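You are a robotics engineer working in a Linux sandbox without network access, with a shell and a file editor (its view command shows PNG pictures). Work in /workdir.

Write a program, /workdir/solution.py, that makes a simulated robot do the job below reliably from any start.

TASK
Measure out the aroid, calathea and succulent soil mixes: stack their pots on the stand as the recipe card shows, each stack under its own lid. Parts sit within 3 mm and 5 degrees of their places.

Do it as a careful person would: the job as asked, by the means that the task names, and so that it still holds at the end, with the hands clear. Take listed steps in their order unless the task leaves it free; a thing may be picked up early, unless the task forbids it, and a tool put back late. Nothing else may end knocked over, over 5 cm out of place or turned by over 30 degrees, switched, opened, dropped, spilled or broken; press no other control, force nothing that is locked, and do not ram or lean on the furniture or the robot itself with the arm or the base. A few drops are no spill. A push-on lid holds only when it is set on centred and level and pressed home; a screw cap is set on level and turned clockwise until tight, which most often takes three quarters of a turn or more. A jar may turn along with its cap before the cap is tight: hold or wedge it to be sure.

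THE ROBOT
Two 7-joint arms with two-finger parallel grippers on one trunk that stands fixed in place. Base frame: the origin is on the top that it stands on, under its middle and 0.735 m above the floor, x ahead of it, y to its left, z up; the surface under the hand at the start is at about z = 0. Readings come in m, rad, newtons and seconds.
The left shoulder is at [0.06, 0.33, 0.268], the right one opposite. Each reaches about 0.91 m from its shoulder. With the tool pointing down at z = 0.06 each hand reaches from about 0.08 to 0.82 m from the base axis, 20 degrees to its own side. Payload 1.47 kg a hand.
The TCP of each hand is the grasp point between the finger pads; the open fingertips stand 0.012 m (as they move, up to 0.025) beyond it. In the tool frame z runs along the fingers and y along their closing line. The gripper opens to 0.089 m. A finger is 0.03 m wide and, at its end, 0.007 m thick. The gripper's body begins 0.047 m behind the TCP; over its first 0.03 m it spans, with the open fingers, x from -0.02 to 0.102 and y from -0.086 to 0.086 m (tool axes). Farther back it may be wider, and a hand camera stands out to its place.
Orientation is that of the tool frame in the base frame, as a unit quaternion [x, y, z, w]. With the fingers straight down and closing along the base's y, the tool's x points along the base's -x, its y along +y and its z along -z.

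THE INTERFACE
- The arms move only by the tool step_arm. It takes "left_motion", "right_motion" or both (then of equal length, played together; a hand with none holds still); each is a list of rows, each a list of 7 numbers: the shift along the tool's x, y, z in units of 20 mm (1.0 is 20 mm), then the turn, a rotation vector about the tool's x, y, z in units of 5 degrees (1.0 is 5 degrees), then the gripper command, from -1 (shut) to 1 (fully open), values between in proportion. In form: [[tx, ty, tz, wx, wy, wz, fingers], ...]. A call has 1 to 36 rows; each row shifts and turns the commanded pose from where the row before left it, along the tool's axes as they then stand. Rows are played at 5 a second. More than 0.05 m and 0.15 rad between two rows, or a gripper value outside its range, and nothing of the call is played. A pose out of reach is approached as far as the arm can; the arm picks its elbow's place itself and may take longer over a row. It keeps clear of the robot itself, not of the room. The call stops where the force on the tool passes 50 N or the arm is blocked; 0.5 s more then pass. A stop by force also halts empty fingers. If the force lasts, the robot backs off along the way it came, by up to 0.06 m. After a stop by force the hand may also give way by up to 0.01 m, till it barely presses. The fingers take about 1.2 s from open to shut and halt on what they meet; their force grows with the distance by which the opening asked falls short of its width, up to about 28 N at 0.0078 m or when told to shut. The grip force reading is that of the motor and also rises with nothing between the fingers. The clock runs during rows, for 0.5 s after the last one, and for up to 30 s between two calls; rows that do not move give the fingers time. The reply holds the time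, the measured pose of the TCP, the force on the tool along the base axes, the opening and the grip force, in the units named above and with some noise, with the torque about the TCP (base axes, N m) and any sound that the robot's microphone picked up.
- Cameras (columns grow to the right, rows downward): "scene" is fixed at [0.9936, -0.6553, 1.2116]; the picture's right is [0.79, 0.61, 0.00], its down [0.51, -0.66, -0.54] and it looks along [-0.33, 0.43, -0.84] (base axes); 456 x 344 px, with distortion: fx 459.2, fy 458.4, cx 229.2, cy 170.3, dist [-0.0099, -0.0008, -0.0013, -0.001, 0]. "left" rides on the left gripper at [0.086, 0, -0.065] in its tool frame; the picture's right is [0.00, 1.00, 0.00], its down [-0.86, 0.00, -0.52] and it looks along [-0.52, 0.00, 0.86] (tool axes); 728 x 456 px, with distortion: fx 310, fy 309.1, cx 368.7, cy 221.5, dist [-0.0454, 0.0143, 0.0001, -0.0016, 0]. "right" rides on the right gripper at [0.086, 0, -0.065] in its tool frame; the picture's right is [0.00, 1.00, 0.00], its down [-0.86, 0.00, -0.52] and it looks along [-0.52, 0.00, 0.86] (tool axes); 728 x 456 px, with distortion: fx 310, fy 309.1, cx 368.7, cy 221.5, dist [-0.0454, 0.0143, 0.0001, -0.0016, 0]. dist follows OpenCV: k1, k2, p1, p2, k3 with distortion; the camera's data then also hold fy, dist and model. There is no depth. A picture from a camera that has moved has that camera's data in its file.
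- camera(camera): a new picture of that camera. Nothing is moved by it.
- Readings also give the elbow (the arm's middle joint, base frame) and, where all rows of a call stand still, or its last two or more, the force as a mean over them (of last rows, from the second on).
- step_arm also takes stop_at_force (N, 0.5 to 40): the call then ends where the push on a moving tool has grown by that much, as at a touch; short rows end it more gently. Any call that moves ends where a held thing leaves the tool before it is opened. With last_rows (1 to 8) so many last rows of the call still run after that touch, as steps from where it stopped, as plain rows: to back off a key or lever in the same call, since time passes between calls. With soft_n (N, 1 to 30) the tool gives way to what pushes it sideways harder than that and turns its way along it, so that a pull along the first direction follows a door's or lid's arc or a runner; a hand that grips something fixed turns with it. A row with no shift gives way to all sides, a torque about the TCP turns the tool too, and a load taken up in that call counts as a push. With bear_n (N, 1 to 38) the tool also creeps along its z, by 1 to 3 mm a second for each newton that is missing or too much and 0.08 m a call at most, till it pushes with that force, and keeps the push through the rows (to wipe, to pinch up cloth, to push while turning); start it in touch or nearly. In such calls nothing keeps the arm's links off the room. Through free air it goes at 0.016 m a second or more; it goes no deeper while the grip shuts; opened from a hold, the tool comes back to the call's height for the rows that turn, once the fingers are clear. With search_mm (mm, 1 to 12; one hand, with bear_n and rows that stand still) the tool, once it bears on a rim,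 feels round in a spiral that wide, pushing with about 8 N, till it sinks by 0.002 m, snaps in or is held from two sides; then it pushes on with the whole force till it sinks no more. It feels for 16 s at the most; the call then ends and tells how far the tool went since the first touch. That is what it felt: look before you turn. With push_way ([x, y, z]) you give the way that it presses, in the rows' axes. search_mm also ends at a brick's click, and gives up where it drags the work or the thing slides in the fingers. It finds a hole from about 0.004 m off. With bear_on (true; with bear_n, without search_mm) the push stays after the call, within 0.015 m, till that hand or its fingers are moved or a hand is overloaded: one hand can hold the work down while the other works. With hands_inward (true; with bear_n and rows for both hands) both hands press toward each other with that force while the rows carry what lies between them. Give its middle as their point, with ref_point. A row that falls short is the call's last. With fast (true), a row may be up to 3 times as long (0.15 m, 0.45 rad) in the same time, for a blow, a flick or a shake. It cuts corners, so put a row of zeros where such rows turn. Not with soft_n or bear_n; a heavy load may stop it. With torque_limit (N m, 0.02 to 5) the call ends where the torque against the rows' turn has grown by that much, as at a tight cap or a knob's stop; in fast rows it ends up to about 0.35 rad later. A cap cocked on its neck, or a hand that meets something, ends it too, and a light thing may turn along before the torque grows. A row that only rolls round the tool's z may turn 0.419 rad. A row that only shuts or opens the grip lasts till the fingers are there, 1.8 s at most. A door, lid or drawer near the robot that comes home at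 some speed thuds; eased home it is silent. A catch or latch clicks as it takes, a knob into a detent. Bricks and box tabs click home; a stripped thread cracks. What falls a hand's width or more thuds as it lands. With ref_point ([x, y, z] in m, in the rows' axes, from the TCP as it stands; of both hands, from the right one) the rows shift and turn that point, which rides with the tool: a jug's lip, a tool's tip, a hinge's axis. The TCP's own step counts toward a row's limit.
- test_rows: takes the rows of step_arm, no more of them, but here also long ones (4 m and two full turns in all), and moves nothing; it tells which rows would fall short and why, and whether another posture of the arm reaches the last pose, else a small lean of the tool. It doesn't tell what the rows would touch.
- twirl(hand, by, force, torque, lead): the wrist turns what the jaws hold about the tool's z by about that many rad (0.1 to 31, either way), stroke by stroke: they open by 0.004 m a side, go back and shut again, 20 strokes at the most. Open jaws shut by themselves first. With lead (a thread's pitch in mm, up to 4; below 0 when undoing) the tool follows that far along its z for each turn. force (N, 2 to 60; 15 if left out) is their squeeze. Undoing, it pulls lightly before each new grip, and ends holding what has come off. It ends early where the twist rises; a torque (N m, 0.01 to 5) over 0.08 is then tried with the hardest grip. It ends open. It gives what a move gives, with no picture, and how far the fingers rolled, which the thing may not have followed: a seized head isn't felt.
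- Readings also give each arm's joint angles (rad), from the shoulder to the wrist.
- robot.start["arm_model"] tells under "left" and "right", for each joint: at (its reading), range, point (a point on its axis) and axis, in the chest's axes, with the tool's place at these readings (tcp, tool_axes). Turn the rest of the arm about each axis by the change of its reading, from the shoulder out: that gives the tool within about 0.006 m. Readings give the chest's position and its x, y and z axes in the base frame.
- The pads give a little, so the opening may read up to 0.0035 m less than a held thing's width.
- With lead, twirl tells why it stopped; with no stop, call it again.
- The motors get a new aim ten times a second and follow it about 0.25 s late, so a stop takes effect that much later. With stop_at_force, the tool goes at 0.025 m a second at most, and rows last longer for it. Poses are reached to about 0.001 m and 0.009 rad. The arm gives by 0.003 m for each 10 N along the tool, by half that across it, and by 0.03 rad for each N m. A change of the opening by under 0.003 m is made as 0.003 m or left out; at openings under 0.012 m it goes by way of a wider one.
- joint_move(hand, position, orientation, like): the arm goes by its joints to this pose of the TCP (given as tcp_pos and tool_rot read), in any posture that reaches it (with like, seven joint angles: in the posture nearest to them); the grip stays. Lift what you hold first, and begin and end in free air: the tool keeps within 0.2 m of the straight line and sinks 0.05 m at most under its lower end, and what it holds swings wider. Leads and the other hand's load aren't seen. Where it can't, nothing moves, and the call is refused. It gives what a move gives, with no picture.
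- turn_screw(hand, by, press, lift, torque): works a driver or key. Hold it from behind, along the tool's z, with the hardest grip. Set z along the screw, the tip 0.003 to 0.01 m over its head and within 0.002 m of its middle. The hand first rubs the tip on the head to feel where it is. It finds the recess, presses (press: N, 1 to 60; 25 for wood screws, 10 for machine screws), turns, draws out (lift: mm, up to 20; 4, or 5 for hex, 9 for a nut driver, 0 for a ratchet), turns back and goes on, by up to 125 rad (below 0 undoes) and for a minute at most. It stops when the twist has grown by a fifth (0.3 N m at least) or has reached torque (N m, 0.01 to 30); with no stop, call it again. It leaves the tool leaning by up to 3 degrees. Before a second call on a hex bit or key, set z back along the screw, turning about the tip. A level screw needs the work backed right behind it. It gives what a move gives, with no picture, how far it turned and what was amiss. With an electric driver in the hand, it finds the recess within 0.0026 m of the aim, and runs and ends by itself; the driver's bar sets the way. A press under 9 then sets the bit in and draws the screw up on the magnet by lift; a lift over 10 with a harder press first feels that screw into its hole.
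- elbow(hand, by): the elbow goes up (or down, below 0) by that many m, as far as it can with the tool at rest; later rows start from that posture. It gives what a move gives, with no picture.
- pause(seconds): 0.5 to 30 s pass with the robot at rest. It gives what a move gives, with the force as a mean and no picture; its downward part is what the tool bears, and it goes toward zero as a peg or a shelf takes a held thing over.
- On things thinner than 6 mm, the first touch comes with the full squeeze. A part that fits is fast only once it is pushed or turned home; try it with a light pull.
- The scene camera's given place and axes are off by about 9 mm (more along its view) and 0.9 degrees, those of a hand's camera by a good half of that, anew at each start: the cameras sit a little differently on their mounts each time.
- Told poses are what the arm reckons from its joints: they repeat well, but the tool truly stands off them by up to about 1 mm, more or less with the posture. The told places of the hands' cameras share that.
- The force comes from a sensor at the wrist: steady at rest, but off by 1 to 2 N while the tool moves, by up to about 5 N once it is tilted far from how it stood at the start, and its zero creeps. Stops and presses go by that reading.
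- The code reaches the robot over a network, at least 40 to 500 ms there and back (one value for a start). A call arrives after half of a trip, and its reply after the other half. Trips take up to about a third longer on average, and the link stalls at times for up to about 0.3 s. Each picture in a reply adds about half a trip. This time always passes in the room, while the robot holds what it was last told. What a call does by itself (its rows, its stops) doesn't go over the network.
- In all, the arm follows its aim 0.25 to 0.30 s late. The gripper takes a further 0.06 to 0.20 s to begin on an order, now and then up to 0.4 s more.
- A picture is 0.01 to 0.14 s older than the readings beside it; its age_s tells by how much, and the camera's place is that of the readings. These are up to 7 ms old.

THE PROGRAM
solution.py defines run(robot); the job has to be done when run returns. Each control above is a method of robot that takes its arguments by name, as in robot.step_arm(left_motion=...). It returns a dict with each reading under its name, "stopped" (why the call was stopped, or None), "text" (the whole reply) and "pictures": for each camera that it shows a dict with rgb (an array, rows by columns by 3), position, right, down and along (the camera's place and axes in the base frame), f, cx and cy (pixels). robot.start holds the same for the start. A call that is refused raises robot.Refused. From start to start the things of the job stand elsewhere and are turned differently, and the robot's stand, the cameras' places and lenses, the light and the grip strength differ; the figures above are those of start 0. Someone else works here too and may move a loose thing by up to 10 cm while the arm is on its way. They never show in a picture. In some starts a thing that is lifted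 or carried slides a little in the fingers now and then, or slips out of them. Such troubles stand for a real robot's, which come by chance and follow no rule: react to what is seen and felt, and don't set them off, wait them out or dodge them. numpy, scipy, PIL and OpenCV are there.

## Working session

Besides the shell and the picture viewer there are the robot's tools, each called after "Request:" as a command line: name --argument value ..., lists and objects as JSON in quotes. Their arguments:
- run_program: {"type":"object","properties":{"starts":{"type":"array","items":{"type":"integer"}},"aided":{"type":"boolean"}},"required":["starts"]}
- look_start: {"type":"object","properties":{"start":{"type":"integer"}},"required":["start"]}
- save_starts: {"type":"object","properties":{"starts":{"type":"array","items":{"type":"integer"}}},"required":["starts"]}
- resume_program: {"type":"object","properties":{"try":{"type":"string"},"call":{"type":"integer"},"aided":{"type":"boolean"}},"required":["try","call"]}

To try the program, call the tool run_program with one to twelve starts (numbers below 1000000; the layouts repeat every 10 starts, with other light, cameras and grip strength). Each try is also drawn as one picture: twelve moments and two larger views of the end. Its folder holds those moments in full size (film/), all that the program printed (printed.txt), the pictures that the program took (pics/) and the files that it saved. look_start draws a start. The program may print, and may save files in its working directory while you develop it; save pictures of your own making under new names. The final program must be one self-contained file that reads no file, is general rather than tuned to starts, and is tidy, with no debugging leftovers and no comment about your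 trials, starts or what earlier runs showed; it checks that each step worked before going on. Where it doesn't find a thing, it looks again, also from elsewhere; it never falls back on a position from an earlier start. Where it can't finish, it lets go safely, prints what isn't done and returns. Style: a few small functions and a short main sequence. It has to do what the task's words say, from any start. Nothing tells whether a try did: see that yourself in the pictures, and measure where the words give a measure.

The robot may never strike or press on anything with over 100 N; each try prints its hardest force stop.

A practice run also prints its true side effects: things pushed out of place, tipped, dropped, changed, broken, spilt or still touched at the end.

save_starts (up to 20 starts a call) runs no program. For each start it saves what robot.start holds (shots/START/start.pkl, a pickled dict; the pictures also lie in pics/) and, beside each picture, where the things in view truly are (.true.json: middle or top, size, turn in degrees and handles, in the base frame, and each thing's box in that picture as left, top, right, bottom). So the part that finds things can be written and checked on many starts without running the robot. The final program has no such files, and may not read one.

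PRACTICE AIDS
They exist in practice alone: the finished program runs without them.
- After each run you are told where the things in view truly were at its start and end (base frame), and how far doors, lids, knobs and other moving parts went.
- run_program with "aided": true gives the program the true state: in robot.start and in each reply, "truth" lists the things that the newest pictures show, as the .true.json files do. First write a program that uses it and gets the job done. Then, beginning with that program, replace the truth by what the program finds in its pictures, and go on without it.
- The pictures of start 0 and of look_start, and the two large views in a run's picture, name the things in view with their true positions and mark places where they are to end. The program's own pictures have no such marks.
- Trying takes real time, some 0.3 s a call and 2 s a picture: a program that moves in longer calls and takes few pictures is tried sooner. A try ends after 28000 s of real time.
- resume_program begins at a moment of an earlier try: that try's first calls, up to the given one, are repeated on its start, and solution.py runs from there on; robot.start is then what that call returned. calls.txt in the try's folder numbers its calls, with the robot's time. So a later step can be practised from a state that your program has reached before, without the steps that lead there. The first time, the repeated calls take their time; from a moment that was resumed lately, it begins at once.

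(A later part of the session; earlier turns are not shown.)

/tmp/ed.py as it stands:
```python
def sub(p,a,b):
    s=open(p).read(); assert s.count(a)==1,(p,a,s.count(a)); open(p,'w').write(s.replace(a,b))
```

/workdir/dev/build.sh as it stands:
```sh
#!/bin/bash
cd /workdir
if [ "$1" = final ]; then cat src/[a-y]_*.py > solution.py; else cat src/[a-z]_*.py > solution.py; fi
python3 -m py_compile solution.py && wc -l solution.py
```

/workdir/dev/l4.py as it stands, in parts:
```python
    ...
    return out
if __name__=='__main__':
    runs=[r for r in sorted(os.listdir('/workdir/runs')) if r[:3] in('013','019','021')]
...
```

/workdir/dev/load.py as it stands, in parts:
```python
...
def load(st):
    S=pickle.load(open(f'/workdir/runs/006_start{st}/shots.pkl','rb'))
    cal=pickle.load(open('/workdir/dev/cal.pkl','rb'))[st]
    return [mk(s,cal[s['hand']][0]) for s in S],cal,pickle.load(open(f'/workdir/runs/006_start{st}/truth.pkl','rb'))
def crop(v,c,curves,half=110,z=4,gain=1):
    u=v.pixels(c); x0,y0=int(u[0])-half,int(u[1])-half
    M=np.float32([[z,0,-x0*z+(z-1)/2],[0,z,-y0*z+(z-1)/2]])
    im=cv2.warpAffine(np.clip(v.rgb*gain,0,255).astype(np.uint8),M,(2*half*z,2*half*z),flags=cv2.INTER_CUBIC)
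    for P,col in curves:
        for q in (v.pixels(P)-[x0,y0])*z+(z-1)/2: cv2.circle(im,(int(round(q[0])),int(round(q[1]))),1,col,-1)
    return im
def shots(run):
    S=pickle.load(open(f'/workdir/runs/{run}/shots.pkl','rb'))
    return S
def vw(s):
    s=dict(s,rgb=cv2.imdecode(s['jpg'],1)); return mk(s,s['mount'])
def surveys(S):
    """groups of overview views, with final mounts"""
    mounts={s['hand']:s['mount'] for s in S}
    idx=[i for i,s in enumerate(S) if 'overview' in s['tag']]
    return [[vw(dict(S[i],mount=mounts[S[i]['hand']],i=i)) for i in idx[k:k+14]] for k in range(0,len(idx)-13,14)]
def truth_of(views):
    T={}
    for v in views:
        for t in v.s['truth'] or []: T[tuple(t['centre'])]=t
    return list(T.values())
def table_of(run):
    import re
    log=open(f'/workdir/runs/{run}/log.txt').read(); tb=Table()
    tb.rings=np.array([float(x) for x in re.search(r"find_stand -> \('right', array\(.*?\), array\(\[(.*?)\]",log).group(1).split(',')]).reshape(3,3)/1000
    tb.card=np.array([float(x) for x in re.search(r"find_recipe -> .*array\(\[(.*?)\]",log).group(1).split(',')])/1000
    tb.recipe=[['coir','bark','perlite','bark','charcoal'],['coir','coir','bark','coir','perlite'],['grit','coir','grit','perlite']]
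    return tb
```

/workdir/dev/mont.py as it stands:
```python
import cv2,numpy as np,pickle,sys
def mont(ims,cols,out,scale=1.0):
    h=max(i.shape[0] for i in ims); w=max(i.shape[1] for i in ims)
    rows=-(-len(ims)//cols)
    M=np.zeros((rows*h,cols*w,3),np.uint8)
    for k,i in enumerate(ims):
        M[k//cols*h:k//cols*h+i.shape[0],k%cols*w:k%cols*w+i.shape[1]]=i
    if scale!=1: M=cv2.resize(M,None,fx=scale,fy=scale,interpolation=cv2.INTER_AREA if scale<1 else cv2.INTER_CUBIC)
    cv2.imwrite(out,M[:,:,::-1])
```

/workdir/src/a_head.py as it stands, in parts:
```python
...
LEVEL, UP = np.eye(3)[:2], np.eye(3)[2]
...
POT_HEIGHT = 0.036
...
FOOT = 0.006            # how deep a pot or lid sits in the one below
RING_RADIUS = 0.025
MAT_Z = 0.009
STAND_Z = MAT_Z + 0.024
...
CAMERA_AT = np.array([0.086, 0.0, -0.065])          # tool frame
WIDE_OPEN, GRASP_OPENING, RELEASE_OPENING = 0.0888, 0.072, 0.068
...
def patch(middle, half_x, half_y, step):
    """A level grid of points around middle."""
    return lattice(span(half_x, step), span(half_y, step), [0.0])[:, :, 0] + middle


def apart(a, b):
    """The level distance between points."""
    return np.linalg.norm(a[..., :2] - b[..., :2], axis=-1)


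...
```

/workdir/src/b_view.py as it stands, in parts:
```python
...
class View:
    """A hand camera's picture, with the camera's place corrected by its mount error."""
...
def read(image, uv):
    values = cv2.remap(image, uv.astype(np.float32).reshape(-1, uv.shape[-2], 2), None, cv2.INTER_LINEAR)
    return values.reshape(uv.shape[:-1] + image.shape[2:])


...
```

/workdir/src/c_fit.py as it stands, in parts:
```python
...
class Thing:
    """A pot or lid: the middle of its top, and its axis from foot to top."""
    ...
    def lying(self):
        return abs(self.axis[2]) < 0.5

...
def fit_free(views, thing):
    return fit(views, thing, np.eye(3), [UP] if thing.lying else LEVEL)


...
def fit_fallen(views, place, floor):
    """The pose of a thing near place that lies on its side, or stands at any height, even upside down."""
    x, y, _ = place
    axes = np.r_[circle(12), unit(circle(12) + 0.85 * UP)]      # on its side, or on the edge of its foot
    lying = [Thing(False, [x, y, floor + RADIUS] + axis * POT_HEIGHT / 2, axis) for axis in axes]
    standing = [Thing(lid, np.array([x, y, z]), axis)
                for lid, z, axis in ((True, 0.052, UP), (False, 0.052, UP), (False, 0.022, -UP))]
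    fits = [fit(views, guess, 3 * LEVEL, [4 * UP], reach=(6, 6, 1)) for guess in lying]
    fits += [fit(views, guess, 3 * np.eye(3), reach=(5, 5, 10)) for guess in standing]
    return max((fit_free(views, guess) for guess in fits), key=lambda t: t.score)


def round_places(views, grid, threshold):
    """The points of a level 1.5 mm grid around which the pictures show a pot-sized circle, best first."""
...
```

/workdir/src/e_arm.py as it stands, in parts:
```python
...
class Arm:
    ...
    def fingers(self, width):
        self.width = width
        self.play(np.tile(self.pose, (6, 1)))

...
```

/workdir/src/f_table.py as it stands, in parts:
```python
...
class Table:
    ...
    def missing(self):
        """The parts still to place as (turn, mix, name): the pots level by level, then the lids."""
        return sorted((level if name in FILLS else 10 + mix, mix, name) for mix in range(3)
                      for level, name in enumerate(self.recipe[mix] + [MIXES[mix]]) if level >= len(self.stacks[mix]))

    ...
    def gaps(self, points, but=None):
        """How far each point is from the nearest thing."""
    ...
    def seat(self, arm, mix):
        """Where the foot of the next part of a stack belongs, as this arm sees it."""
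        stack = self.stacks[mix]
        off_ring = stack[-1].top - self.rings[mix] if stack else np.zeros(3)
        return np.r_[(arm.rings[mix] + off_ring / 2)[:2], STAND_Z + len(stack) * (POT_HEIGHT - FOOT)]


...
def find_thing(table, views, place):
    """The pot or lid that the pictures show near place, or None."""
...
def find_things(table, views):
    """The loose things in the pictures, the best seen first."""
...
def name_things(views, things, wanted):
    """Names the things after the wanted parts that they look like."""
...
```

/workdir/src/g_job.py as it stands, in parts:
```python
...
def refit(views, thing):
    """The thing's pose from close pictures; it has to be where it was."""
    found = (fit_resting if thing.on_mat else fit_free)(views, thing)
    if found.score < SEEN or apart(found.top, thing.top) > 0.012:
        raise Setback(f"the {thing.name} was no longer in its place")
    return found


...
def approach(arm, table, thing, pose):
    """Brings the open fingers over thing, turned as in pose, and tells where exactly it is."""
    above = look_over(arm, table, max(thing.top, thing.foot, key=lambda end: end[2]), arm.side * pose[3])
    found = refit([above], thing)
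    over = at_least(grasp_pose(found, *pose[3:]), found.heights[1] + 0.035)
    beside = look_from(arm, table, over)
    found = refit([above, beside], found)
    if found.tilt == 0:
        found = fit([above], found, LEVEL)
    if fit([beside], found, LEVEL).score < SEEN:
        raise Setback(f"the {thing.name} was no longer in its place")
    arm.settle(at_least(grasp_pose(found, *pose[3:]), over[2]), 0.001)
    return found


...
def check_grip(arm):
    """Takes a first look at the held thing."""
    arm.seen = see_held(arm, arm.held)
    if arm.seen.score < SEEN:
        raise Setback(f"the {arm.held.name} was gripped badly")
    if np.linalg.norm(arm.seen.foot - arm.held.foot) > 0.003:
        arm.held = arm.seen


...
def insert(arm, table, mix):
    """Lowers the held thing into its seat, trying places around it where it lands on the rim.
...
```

```bash
cd /workdir && cat > /tmp/p1.py <<'E'
import sys; sys.path.insert(0,'/tmp')
from ed import sub
sub('/workdir/src/g_job.py','''    found = refit([above, beside], found)
''','''    found = refit([above, beside], found if thing.tilt else thing)      # one picture alone can feign a lean
''')
sub('/workdir/src/g_job.py','''    """Takes a first look at the held thing."""
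''','''    """Takes a first look at the held thing and corrects its pose by that, most of all across the fingers."""
''')
sub('/workdir/src/g_job.py','''    if np.linalg.norm(arm.seen.foot - arm.held.foot) > 0.003:
        arm.held = arm.seen
''','''    off = arm.seen.foot - arm.held.foot
    arm.held = arm.seen if np.linalg.norm(off) > 0.003 else replace(arm.held, top=arm.held.top + off * [0.4, 0.9, 0])
''')
sub('/workdir/src/f_table.py','''        """Where the foot of the next part of a stack belongs, as this arm sees it."""
''','''        """Where the next part's foot belongs as this arm sees it: over the ring, as far as the part below allows."""
''')
sub('/workdir/src/f_table.py','''        return np.r_[(arm.rings[mix] + off_ring / 2)[:2], STAND_Z + len(stack) * (POT_HEIGHT - FOOT)]
''','''        x, y, _ = arm.rings[mix] + off_ring - np.clip(off_ring, -PLAY, PLAY)
        return np.array([x, y, STAND_Z + len(stack) * (POT_HEIGHT - FOOT)])
''')
sub('/workdir/src/a_head.py','''RING_RADIUS = 0.025
''','''PLAY = 0.0012           # how far off its middle it still goes in freely
RING_RADIUS = 0.025
''')
E
python3 /tmp/p1.py; diff -r src keep/src_019; ls runs/020_start120/pics | head -8; cat runs/020_start120/pics/$(ls runs/020_start120/pics | grep json | sed -n 5p); grep -n "" runs/021_start120/log.txt | head -28 | cut -c1-170
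```

```text
diff -r src/a_head.py keep/src_019/a_head.py
18d17
< PLAY = 0.0012           # how far off its middle it still goes in freely
diff -r src/f_table.py keep/src_019/f_table.py
49c49
<         """Where the next part's foot belongs as this arm sees it: over the ring, as far as the part below allows."""
---
>         """Where the foot of the next part of a stack belongs, as this arm sees it."""
52,53c52
<         x, y, _ = arm.rings[mix] + off_ring - np.clip(off_ring, -PLAY, PLAY)
<         return np.array([x, y, STAND_Z + len(stack) * (POT_HEIGHT - FOOT)])
---
>         return np.r_[(arm.rings[mix] + off_ring / 2)[:2], STAND_Z + len(stack) * (POT_HEIGHT - FOOT)]
diff -r src/g_job.py keep/src_019/g_job.py
51c51
<     found = refit([above, beside], found if thing.tilt else thing)      # one picture alone can feign a lean
---
>     found = refit([above, beside], found)
77c77
<     """Takes a first look at the held thing and corrects its pose by that, most of all across the fingers."""
---
>     """Takes a first look at the held thing."""
81,82c81,82
<     off = arm.seen.foot - arm.held.foot
<     arm.held = arm.seen if np.linalg.norm(off) > 0.003 else replace(arm.held, top=arm.held.top + off * [0.4, 0.9, 0])
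---
>     if np.linalg.norm(arm.seen.foot - arm.held.foot) > 0.003:
>         arm.held = arm.seen
000_left.json
000_left.png
000_right.json
000_right.png
000_scene.json
000_scene.png
013_left.json
013_left.png
{"position": [0.472, 0.4865, 0.3554], "right": [0.9837, -0.18, -0.0011], "down": [-0.1727, -0.9451, 0.2774], "along": [-0.051, -0.2727, -0.9608], "f": 310.0, "cx": 368.7, "cy": 221.5, "fy": 309.1, "dist": [-0.0454, 0.0143, 0.0001, -0.0016, 0], "model": "radial", "age_s": 0.05}1:  36    68    find_stand -> ('left', array([-0.9,  0.3,  3.8, -1.5, -0.3, -1.3]), array([401.2, -76.9,  36. , 401.2,  14.9,  36. , 401.3, 106.7,  36.9]))
2:  40    76    find_recipe -> ([['coir', 'bark', 'perlite', 'bark', 'charcoal'], ['coir', 'coir', 'bark', 'coir', 'perlite'], ['grit', 'coir', 'grit', 'perlite']], array
3:  72   138    find_stand -> ('right', array([-0. , -0.5,  6.3,  1.2,  0.5,  6.6]), array([400.7, -77.5,  36. , 400.7,  14.6,  36. , 400.9, 106.6,  37.3]))
4:  74   144    survey -> pic 30
5:        succulent top[ 448.1 -291.6   29. ] tilt0 s0.73
6:        coir top[ 565.1 -177.6   45. ] tilt0 s0.58
7:        aroid top[438.2 309.6  29. ] tilt0 s0.58
8:        bark top[ 342.  -315.6   45. ] tilt0 s0.57
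9:        coir top[ 473.1 -215.4   45. ] tilt0 s0.54
10:        grit top[536.8 -39.6  45. ] tilt0 s0.53
11:        coir top[312.3 289.3  41.3] tilt21 s0.52
12:        bark top[528.4 100.7  45. ] tilt0 s0.52
13:        calathea top[565.7 200.2  29. ] tilt0 s0.50
14:        charcoal top[622.9 123.2  45. ] tilt0 s0.50
15:        bark top[ 559.5 -421.7   45. ] tilt0 s0.49
16:        coir top[473.8 195.6  45. ] tilt0 s0.45
17:        coir top[392.2 423.4  45. ] tilt0 s0.42
18:        perlite top[634.9  41.3  45. ] tilt0 s0.39
19:        grit top[358.1 211.9  45. ] tilt0 s0.38
20:        perlite top[556.3 443.6  45. ] tilt0 s0.38
21:        perlite top[ 387.7 -190.5   45. ] tilt0 s0.34
22:        part top[404.    4.4  59.3] tilt40 s0.30
23:        part top[406.3 119.8  59.4] tilt36 s0.29
24:  74   144 pick right coir top[ 565.1 -177.6   45. ] tilt0 s0.58 pic 30
25:  76   178    refit -> coir top[ 564.9 -177.4   45. ] tilt0 s0.60
26:  78   181    refit -> coir top[ 565.1 -177.4   45. ] tilt0 s0.57
27:  81   187    pick -> yaw -180 op 51.5 j1 0.75 held foot[ 0.5 -0.  31.1] pitch-0.3 s0.61
28:  82   187       truth-held [ 1. -0. -0.] tilt 0
```

```bash
cd /workdir && cat > dev/l5.py <<'E'
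exec(open('/workdir/dev/load.py').read())
import json
S=shots('021_start120'); mounts={s['hand']:s['mount'] for s in S}; tb=table_of('021_start120')
s0=S[0]; C=s0['rot'].T@np.array([s0['right'],s0['down'],s0['along']]).T
P=sorted(glob.glob('/workdir/runs/020_start120/pics/*_left.json')+glob.glob('/workdir/runs/020_start120/pics/*_right.json'))[2:]
def view(f):
    p=json.load(open(f)); p['rgb']=cv2.imread(f[:-4]+'png')[:,:,::-1]; p['position']=np.array(p['position'])
    tool=np.array([p['right'],p['down'],p['along']]).T@C.T
    return View(p,p['position']-tool@CAMERA_AT,tool,WIDE_OPEN,mounts['left' if 'left' in f else 'right'])
idx=[i for i,s in enumerate(S[:30]) if 'overview' in s['tag']]
for name,ids in(('first',idx),('second',range(30,44))):
    V=[view(P[i]) for i in ids]; print(name,[os.path.basename(P[i])[:5] for i in ids])
    tb.loose=[]; tb.loose=find_things(tb,V); name_things(V,[t for t in tb.loose if t.on_mat],[n for *_,n in tb.missing()])
    for t in tb.loose: print('  ',t.name,t.lid,t.top*1000,round(t.tilt),round(t.score,2),t.on_mat)
E
python3 dev/l5.py; grep -h " part top" runs/019*/log.txt | wc -l;  grep -h " part top" runs/019*/log.txt | sort | cut -c1-80 | awk 'NR%3==0'
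```

```text
first ['013_l', '015_l', '018_l', '020_l', '023_l', '025_l', '028_l', '059_r', '062_r', '064_r', '067_r', '069_r', '072_r', '074_r']
   succulent True [ 448.12 -291.6    29.  ] 0 0.73 True
   coir False [ 565.12 -177.6    45.  ] 0 0.59 True
   part False [288.67 155.21  37.26] 58 0.58 False
   aroid True [438.   309.38  29.  ] 0 0.57 True
   bark False [ 342.  -315.6   45. ] 0 0.57 True
   coir False [ 473.1 -215.4   45. ] 0 0.53 True
   bark False [528.23 100.73  45.  ] 0 0.53 True
   coir False [311.97 289.23  41.15] 21 0.52 True
   grit False [536.77 -39.67  45.  ] 0 0.52 True
   bark False [ 560.1  -421.72   45.  ] 0 0.51 True
   calathea True [565.5 200.1  29. ] 0 0.51 True
   charcoal False [622.88 123.    45.  ] 0 0.5 True
   coir False [473.62 195.6   45.  ] 0 0.45 True
   coir False [392.1  423.38  45.  ] 0 0.42 True
   perlite False [634.88  41.1   45.  ] 0 0.39 True
   perlite False [556.05 443.62  45.  ] 0 0.38 True
   perlite False [ 387.68 -190.5    45.  ] 0 0.34 True
   part False [403.41   3.97  58.26] 40 0.31 False
   part False [408.65 123.81  58.26] 63 0.28 False
second ['103_l', '106_l', '108_l', '111_l', '113_l', '115_l', '118_l', '122_r', '124_r', '127_r', '129_r', '131_r', '134_r', '136_r']
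   succulent True [ 448.28 -291.6    29.  ] 0 0.73 True
   coir False [ 564.9  -177.82   45.  ] 0 0.58 True
   coir False [ 473.1  -215.62   45.  ] 0 0.57 True
   grit False [536.77 -39.38  45.  ] 0 0.57 True
   aroid True [437.78 309.38  29.  ] 0 0.56 True
   bark False [ 559.88 -421.88   45.  ] 0 0.55 True
   bark False [ 342.  -315.6   45. ] 0 0.54 True
   bark False [528.23 100.5   45.  ] 0 0.54 True
   coir False [311.9  289.05  40.85] 22 0.52 True
   charcoal False [622.5  122.77  45.  ] 0 0.51 True
   coir False [473.4 195.6  45. ] 0 0.48 True
   calathea True [565.12 199.73  29.  ] 0 0.48 True
   coir False [391.88 423.38  45.  ] 0 0.45 True
   grit False [357.9  211.87  45.  ] 0 0.39 True
   perlite False [555.52 444.    45.  ] 0 0.38 True
   perlite False [ 387.9  -190.72   45.  ] 0 0.38 True
   perlite False [634.73  41.33  45.  ] 0 0.37 True
   part False [406.28   3.99  58.26] 50 0.29 False
19
        part top[291.  233.3  48.7] tilt58 s0.30
        part top[337.2  75.   66.3] tilt52 s0.37
        part top[403.5   4.1  58.3] tilt41 s0.30
        part top[404.3   5.2  58.3] tilt41 s0.31
        part top[406.3 118.4  59.2] tilt33 s0.32
        part top[650.7 555.5  47.9] tilt51 s0.32
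```

```bash
cd /workdir && grep -H "^ *part top" runs/01[238]*/log.txt runs/019*/log.txt runs/021*/log.txt | sed 's#runs/##;s#/log.txt: *# #' | cut -c1-90; grep -H " pick \w* part" runs/*/log.txt | cut -c1-120; ls dev/b7*; cat >> dev/l5.py <<'E'
V=[view(P[i]) for i in idx]; tb.loose=[]
pl=round_places(V, patch(np.array([0.45, 0.0, 0.036]), 0.21, 0.6, 0.0015), 0.095)
for p in pl:
    if apart(p,np.array([.33,.19]))<0.08: print(p*1000,tb.gaps(p+0.01*UP),find_thing(tb,V,p))
th=Thing(False,np.array([.28867,.15521,.03726]),UP)
mont([crop(v,np.array([.33,.19,.03]),[],half=70,z=3) for v in V[:7]],4,'/workdir/v/a.png')
E
python3 dev/l5.py | tail -5
```

```text
018_start91 part top[404.7   4.7  58.3] tilt39 s0.29
018_start91 part top[ 654.6 -614.6   48.5] tilt62 s0.29
018_start91 part top[525.8 119.2  33. ] tilt90 s0.41
018_start91 part top[513.8 -92.4   8. ] tilt178 s0.54
018_start91 part top[ 615.4 -577.1   45.7] tilt63 s0.31
018_start91 part top[ 253.1 -102.    38. ] tilt51 s0.54
018_start91 part top[540.4 -46.2   8.2] tilt179 s0.53
018_start91 part top[273.8 187.   37.2] tilt50 s0.39
018_start91 part top[539.9 -47.    7.9] tilt179 s0.55
018_start91 part top[531.8 -85.3   8.5] tilt179 s0.65
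018_start91 part top[578.5 -82.1   8.2] tilt179 s0.56
018_start91 part top[271.7 -80.3  58.7] tilt52 s0.55
018_start91 part top[273.  186.7  36.4] tilt50 s0.39
018_start93 part top[334.1 -67.5  61.2] tilt51 s0.37
018_start93 part top[333.  132.6  61.8] tilt55 s0.43
018_start93 part top[329.2 -64.8  59.2] tilt54 s0.37
018_start93 part top[334.3   7.4  59.5] tilt52 s0.42
018_start93 part top[652.  620.5  48.3] tilt57 s0.37
018_start93 part top[541.6  14.2  32.3] tilt90 s0.51
018_start93 part top[ 659.4 -580.6   41.6] tilt62 s0.36
018_start93 part top[468.3  84.8  46.6] tilt68 s0.43
018_start93 part top[510.  109.2  20.4] tilt160 s0.41
018_start93 part top[556.9 176.7  33.4] tilt90 s0.51
018_start93 part top[654.2 625.5  43.4] tilt57 s0.37
018_start93 part top[469.1 -97.4  57.5] tilt90 s0.52
018_start93 part top[ 658.3 -574.8   44. ] tilt63 s0.33
018_start96 part top[405.8 125.2  58.3] tilt37 s0.31
018_start96 part top[410.5  42.3  58.3] tilt71 s0.28
018_start96 part top[525.4  88.2  33. ] tilt90 s0.45
018_start96 part top[458.  168.5  68.7] tilt0 s0.47
018_start98 part top[ 272.8 -169.4   42.3] tilt57 s0.53
018_start98 part top[ 675.5 -612.    50. ] tilt72 s0.44
018_start98 part top[403.9   4.2  58.3] tilt43 s0.30
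018_start98 part top[530.8  11.3   9.1] tilt178 s0.53
018_start98 part top[ 251.5 -156.8   50.6] tilt53 s0.53
018_start98 part top[530.2  10.5   8.9] tilt180 s0.51
018_start98 part top[ 662.  -584.8   46.8] tilt63 s0.38
018_start98 part top[ 239.7 -164.5   34.4] tilt50 s0.48
018_start98 part top[525.3 -86.   34.1] tilt90 s0.36
018_start98 part top[537.5 112.    8.8] tilt178 s0.64
019_start100 part top[404.3   5.2  58.3] tilt41 s0.31
019_start100 part top[407.7 119.9  59.7] tilt36 s0.30
019_start101 part top[403.5   4.1  58.3] tilt41 s0.30
019_start102 part top[404.9   5.3  58.3] tilt41 s0.31
019_start103 part top[ 677.5 -591.6   47.5] tilt73 s0.38
019_start103 part top[332.5 -38.1  58.3] tilt52 s0.35
019_start103 part top[291.  233.3  48.7] tilt58 s0.30
019_start104 part top[337.2  75.   66.3] tilt52 s0.37
019_start105 part top[374.    8.5  60.9] tilt69 s0.29
019_start105 part top[373.7  98.2  58.3] tilt68 s0.29
019_start107 part top[650.7 555.5  47.9] tilt51 s0.32
019_start107 part top[651.5 602.4  49.8] tilt56 s0.32
019_start108 part top[404.1   4.8  58.3] tilt41 s0.32
019_start109 part top[406.3 118.4  59.2] tilt33 s0.32
019_start109 part top[403.9   4.9  58.3] tilt42 s0.31
019_start109 part top[ 655.6 -610.8   43.5] tilt63 s0.41
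019_start114 part top[329.9  16.7  58.3] tilt54 s0.35
019_start114 part top[411.   78.7  58.6] tilt64 s0.32
019_start116 part top[405.7 124.   58.3] tilt39 s0.30
021_start120 part top[404.    4.4  59.3] tilt40 s0.30
021_start120 part top[406.3 119.8  59.4] tilt36 s0.29
021_start127 part top[620.7 585.8  39. ] tilt90 s0.35
021_start127 part top[ 411.9 -100.1   59.3] tilt64 s0.28
runs/018_start91/log.txt: 260   653 pick left part top[525.8 119.2  33. ] tilt90 s0.41 pic 85
runs/018_start91/log.txt: 434  1038 pick right part top[513.8 -92.4   8. ] tilt178 s0.54 pic 140
runs/018_start91/log.txt: 438  1075 SETBACK in pick the part was no longer in its place pic 142
runs/018_start91/log.txt: 478  1164 pick right part top[ 253.1 -102.    38. ] tilt51 s0.54 pic 156
runs/018_start91/log.txt: 522  1286 pick right part top[539.9 -47.    7.9] tilt179 s0.55 pic 170
runs/018_start91/log.txt: 688  1684 pick right part top[531.8 -85.3   8.5] tilt179 s0.65 pic 221
runs/018_start91/log.txt: 865  2114 pick right part top[578.5 -82.1   8.2] tilt179 s0.56 pic 279
runs/018_start93/log.txt: 138   357 pick left part top[333.  132.6  61.8] tilt55 s0.43 pic 48
runs/018_start93/log.txt: 140   394 SETBACK in pick the part was no longer in its place pic 49
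runs/018_start93/log.txt: 289   754 pick left part top[541.6  14.2  32.3] tilt90 s0.51 pic 98
runs/018_start93/log.txt: 449  1164 pick left part top[468.3  84.8  46.6] tilt68 s0.43 pic 149
runs/018_start93/log.txt: 451  1201 SETBACK in pick the part was no longer in its place pic 150
runs/018_start93/log.txt: 489  1290 pick left part top[510.  109.2  20.4] tilt160 s0.41 pic 164
runs/018_start93/log.txt: 545  1450 pick left part top[556.9 176.7  33.4] tilt90 s0.51 pic 180
runs/018_start93/log.txt: 700  1848 pick right part top[469.1 -97.4  57.5] tilt90 s0.52 pic 231
runs/018_start96/log.txt: 248   555 pick left part top[525.4  88.2  33. ] tilt90 s0.45 pic 85
runs/018_start96/log.txt: 550  1173 pick left part top[458.  168.5  68.7] tilt0 s0.47 pic 175
runs/018_start98/log.txt: 418   775 pick left part top[530.8  11.3   9.1] tilt178 s0.53 pic 129
runs/018_start98/log.txt: 422   811 SETBACK in pick the part was no longer in its place pic 131
runs/018_start98/log.txt: 456   874 pick left part top[530.2  10.5   8.9] tilt180 s0.51 pic 145
runs/018_start98/log.txt: 608  1191 pick right part top[525.3 -86.   34.1] tilt90 s0.36 pic 196
runs/018_start98/log.txt: 794  1564 pick left part top[537.5 112.    8.8] tilt178 s0.64 pic 254
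dev/b7.py
dev/b7_013_start70.pkl
dev/b7_013_start75.pkl
   perlite False [555.52 444.    45.  ] 0 0.38 True
   perlite False [ 387.9  -190.72   45.  ] 0 0.38 True
   perlite False [634.73  41.33  45.  ] 0 0.37 True
   part False [406.28   3.99  58.26] 50 0.29 False
[352.5 210.   36. ] 0.03939999999999999 Thing(lid=False, top=array([0.29, 0.16, 0.04]), axis=array([-0.85, -0.06,  0.53]), score=np.float64(0.577758500070228), name='part')
```

View /workdir/v/a.png

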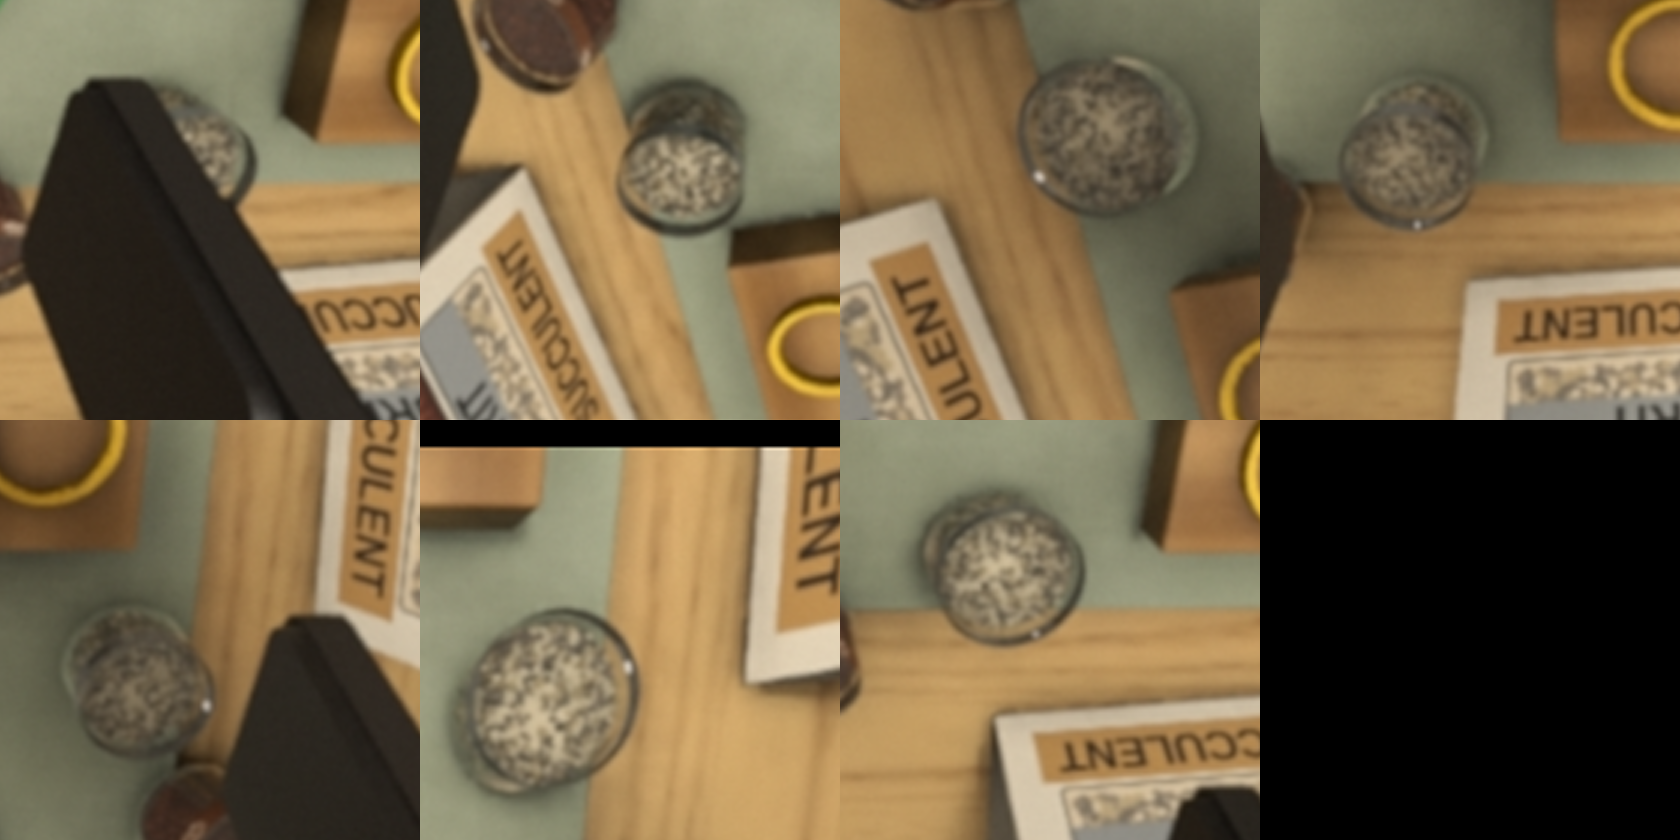

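```bash
cd /workdir && cat > dev/l6.py <<'E'
exec(open('/workdir/dev/load.py').read())
from multiprocessing import Pool
def one(run):
    S=shots(run); tb=table_of(run); out=[]
    for V in surveys(S):
        T=truth_of(V)
        tb.loose=[]; tb.stacks=[[],[],[]]
        for place in round_places(V, patch(np.array([0.45, 0.0, 0.036]), 0.21, 0.6, 0.0015), 0.095):
            if tb.gaps(place+0.01*UP)<=0 or (V[0].s['i']>0 and tb.gaps(place)<0.0 and apart(tb.rings,place).min()<0.03): continue
            t=find_thing(tb,V,place)
            if t and not t.on_mat:
                d=min([np.linalg.norm(np.array(q['centre'])-t.middle) for q in T] or [9])
                out.append((run,V[0].s['i'],place*1000,t.middle*1000,round(t.tilt),round(t.score,2),round(apart(t.middle,place)*1000),round(d*1000)))
    return out
if __name__=='__main__':
    runs=[r for r in sorted(os.listdir('/workdir/runs')) if r[:3] in('018','021')]
    with Pool(2) as p:
        for O in p.imap(one,runs):
            for o in O: print(*o,flush=True)
E
OMP_NUM_THREADS=1 python3 dev/l6.py > /tmp/l6.txt 2>&1; wc -l /tmp/l6.txt; awk '{print $NF, $(NF-1), $(NF-2), $(NF-3)}' /tmp/l6.txt | sort -n | awk '{printf "%s:%s/%s/%s  ", $1,$2,$3,$4}'
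```

```text
Still running in the background as job /tmp/bash_jobs.1000/b077e34c87d5 (pid 8338).
```

```bash
pgrep -af l6.py; wc -l /tmp/l6.txt; cat /tmp/bash_jobs.1000/b077e34c87d5/stdout /tmp/bash_jobs.1000/b077e34c87d5/rc; cut -d' ' -f1 /tmp/l6.txt | uniq -c
```

```text
0 /tmp/l6.txtcat: /tmp/bash_jobs.1000/b077e34c87d5/rc: No such file or directory
```

```bash
cd /workdir && kill 8341 8352 8409; free -m; cat > dev/l6.py <<'E'
exec(open('/workdir/dev/load.py').read())
for run in sys.argv[1:]:
    S=shots(run); tb=table_of(run); mounts={s['hand']:s['mount'] for s in S}
    idx=[i for i,s in enumerate(S) if 'overview' in s['tag']]; S={i:S[i] for i in idx}
    for k in range(0,len(idx)-13,14):
        V=[vw(dict(S[i],mount=mounts[S[i]['hand']],i=i)) for i in idx[k:k+14]]
        T=truth_of(V); tb.loose=[]
        for place in round_places(V, patch(np.array([0.45, 0.0, 0.036]), 0.21, 0.6, 0.0015), 0.095):
            if tb.gaps(place+0.01*UP)<=0 or (k>0 and apart(tb.rings,place).min()<0.03): continue
            t=find_thing(tb,V,place)
            if t and not t.on_mat:
                d=min([np.linalg.norm(np.array(q['centre'])-t.middle) for q in T] or [9])
                print(run,idx[k],place*1000,t.middle*1000,round(t.tilt),round(t.score,2),round(apart(t.middle,place)*1000),round(d*1000),flush=True)
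E
timeout 570 python3 dev/l6.py 018_start93 018_start96 > /tmp/l6.txt 2>&1; cut -d' ' -f1,2 /tmp/l6.txt | uniq -c | wc -l; awk '{print $NF, $(NF-1), $(NF-2), $(NF-3)}' /tmp/l6.txt | sort -n | awk '{printf "%s:%s/%s/%s  ", $1,$2,$3,$4}'
```

```text
               total        used        free      shared  buff/cache   available
Mem:            3984        3054         833          13         319         929
Swap:              0           0           0
8
1:2/0.41/160  2:5/0.51/90  3:1/0.51/90  7:54/0.3/23  16:30/0.36/2  28:29/0.43/68  100:81/0.43/55  140:53/0.37/51  143:55/0.37/54  186:41/0.36/52  201:19/0.36/62  211:55/0.42/52  216:26/0.37/57  220:33/0.37/57  
```

```bash
cd /workdir && pgrep -af l6.py; (timeout 570 python3 dev/l6.py 018_start98 > /tmp/l6b.txt 2>&1 & timeout 570 python3 dev/l6.py 018_start91 > /tmp/l6c.txt 2>&1; wait); cat /tmp/l6b.txt /tmp/l6c.txt | awk '{print $NF, $(NF-1), $(NF-2), $(NF-3)}' | sort -n | awk '{printf "%s:%s/%s/%s  ", $1,$2,$3,$4}'; grep " 28$\| 16$\| 7$" /tmp/l6.txt
```

```text
0:1/0.53/178  1:0/0.53/179  1:1/0.51/180  1:1/0.54/178  1:1/0.64/178  1:2/0.56/179  1:36/0.51/1  1:4/0.36/90  2:0/0.55/179  2:1/0.65/179  2:3/0.41/90  14:29/0.31/17  15:53/0.35/21  16:36/0.3/26  16:37/0.36/45  18:39/0.32/32  87:46/0.53/57  107:50/0.3/43  111:35/0.53/53  121:40/0.48/50  138:52/0.29/39  139:58/0.54/51  140:29/0.39/50  178:22/0.38/63  178:38/0.31/63  208:18/0.44/72  229:20/0.29/62  018_start93 100 [ 390. -105.   36.] [401.22 -77.13  34.56] 2 0.36 30 16
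018_start93 135 [504.  106.5  36. ] [485.03  84.74  39.95] 68 0.43 29 28
018_start93 135 [442.5 133.5  36. ] [395.96 106.62  48.5 ] 23 0.3 54 7
```

```bash
cd /workdir && cut -d' ' -f1,2 /tmp/l6.txt | uniq -c; grep -n "survey ->" runs/018_start96/log.txt; cat > dev/l7.py <<'E'
exec(open('/workdir/dev/load.py').read())
run='018_start96'; S=shots(run); tb=table_of(run); mounts={s['hand']:s['mount'] for s in S}
idx=[i for i,s in enumerate(S) if 'overview' in s['tag'] and i<175][-14:]
V=[vw(dict(S[i],mount=mounts[S[i]['hand']],i=i)) for i in idx]
for place in round_places(V, patch(np.array([0.45, 0.0, 0.036]), 0.21, 0.6, 0.0015), 0.095):
    if apart(place,np.array([.458,.1685]))<0.07:
        t=find_thing(tb,V,place); print(place*1000,tb.gaps(place+.01*UP),t and (t.middle*1000,t.tilt,t.score,apart(t.middle,place)*1000))
E
python3 dev/l7.py
```

```text
      1 018_start93 0
      2 018_start93 34
      3 018_start93 49
      1 018_start93 84
      2 018_start93 100
      2 018_start93 135
      1 018_start93 150
      2 018_start93 166
4:  74   139    survey -> pic 30
33: 132   287    survey -> pic 48
97: 236   498    survey -> pic 83
125: 294   644    survey -> pic 101
201: 431   905    survey -> pic 138
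260: 536  1118    survey -> pic 173
284: 596  1262    survey -> pic 191
347: 708  1489    survey -> pic 226
359: 743  1572    survey -> pic 240
371: 786  1667    survey -> pic 254
383: 821  1754    survey -> pic 268
395: 866  1859    survey -> pic 282
407: 907  1954    survey -> pic 296
419: 948  2044    survey -> pic 310
431: 987  2136    survey -> pic 324
443:1026  2232    survey -> pic 338
455:1065  2325    survey -> pic 352
467:1100  2416    survey -> pic 366
479:1141  2505    survey -> pic 380
491:1180  2592    survey -> pic 394
[456. 168.  36.] 0.006999999999999991 (array([457.85, 168.35,  50.65]), np.float64(0.46746156090500135), np.float64(0.46585627127879875), np.float64(1.8783294873918828))
```

```bash
cd /workdir && cat > /tmp/p2.py <<'E'
import sys; sys.path.insert(0,'/tmp')
from ed import sub
sub('/workdir/src/c_fit.py','''    return max((fit_free(views, guess) for guess in fits), key=lambda t: t.score)
''','''    fits = [fit_free(views, guess) for guess in fits]
    return max((t for t in fits if apart(t.middle, place) < 0.015), key=lambda t: t.score, default=lying[0])
''')
E
python3 /tmp/p2.py && python3 dev/l5.py | head -40 && dev/build.sh
```

```text
first ['013_l', '015_l', '018_l', '020_l', '023_l', '025_l', '028_l', '059_r', '062_r', '064_r', '067_r', '069_r', '072_r', '074_r']
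   succulent True [ 448.12 -291.6    29.  ] 0 0.73 True
   coir False [ 565.12 -177.6    45.  ] 0 0.59 True
   aroid True [438.   309.38  29.  ] 0 0.57 True
   bark False [ 342.  -315.6   45. ] 0 0.57 True
   coir False [ 473.1 -215.4   45. ] 0 0.53 True
   bark False [528.23 100.73  45.  ] 0 0.53 True
   coir False [311.97 289.23  41.15] 21 0.52 True
   grit False [536.77 -39.67  45.  ] 0 0.52 True
   bark False [ 560.1  -421.72   45.  ] 0 0.51 True
   calathea True [565.5 200.1  29. ] 0 0.51 True
   charcoal False [622.88 123.    45.  ] 0 0.5 True
   coir False [473.62 195.6   45.  ] 0 0.45 True
   coir False [392.1  423.38  45.  ] 0 0.42 True
   perlite False [634.88  41.1   45.  ] 0 0.39 True
   grit False [357.9  211.72  45.  ] 0 0.39 True
   perlite False [556.05 443.62  45.  ] 0 0.38 True
   perlite False [ 387.68 -190.5    45.  ] 0 0.34 True
second ['103_l', '106_l', '108_l', '111_l', '113_l', '115_l', '118_l', '122_r', '124_r', '127_r', '129_r', '131_r', '134_r', '136_r']
   succulent True [ 448.28 -291.6    29.  ] 0 0.73 True
   coir False [ 564.9  -177.82   45.  ] 0 0.58 True
   coir False [ 473.1  -215.62   45.  ] 0 0.57 True
   grit False [536.77 -39.38  45.  ] 0 0.57 True
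   aroid True [437.78 309.38  29.  ] 0 0.56 True
   bark False [ 559.88 -421.88   45.  ] 0 0.55 True
   bark False [ 342.  -315.6   45. ] 0 0.54 True
   bark False [528.23 100.5   45.  ] 0 0.54 True
   coir False [311.9  289.05  40.85] 22 0.52 True
   charcoal False [622.5  122.77  45.  ] 0 0.51 True
   coir False [473.4 195.6  45. ] 0 0.48 True
   calathea True [565.12 199.73  29.  ] 0 0.48 True
   coir False [391.88 423.38  45.  ] 0 0.45 True
   grit False [357.9  211.87  45.  ] 0 0.39 True
   perlite False [555.52 444.    45.  ] 0 0.38 True
   perlite False [ 387.9  -190.72   45.  ] 0 0.38 True
   perlite False [634.73  41.33  45.  ] 0 0.37 True
[352.5 210.   36. ] 0.03939999999999999 Thing(lid=np.False_, top=array([0.36, 0.21, 0.04]), axis=array([0., 0., 1.]), score=np.float64(0.3850929641839304), name='part')
1121 solution.py
```

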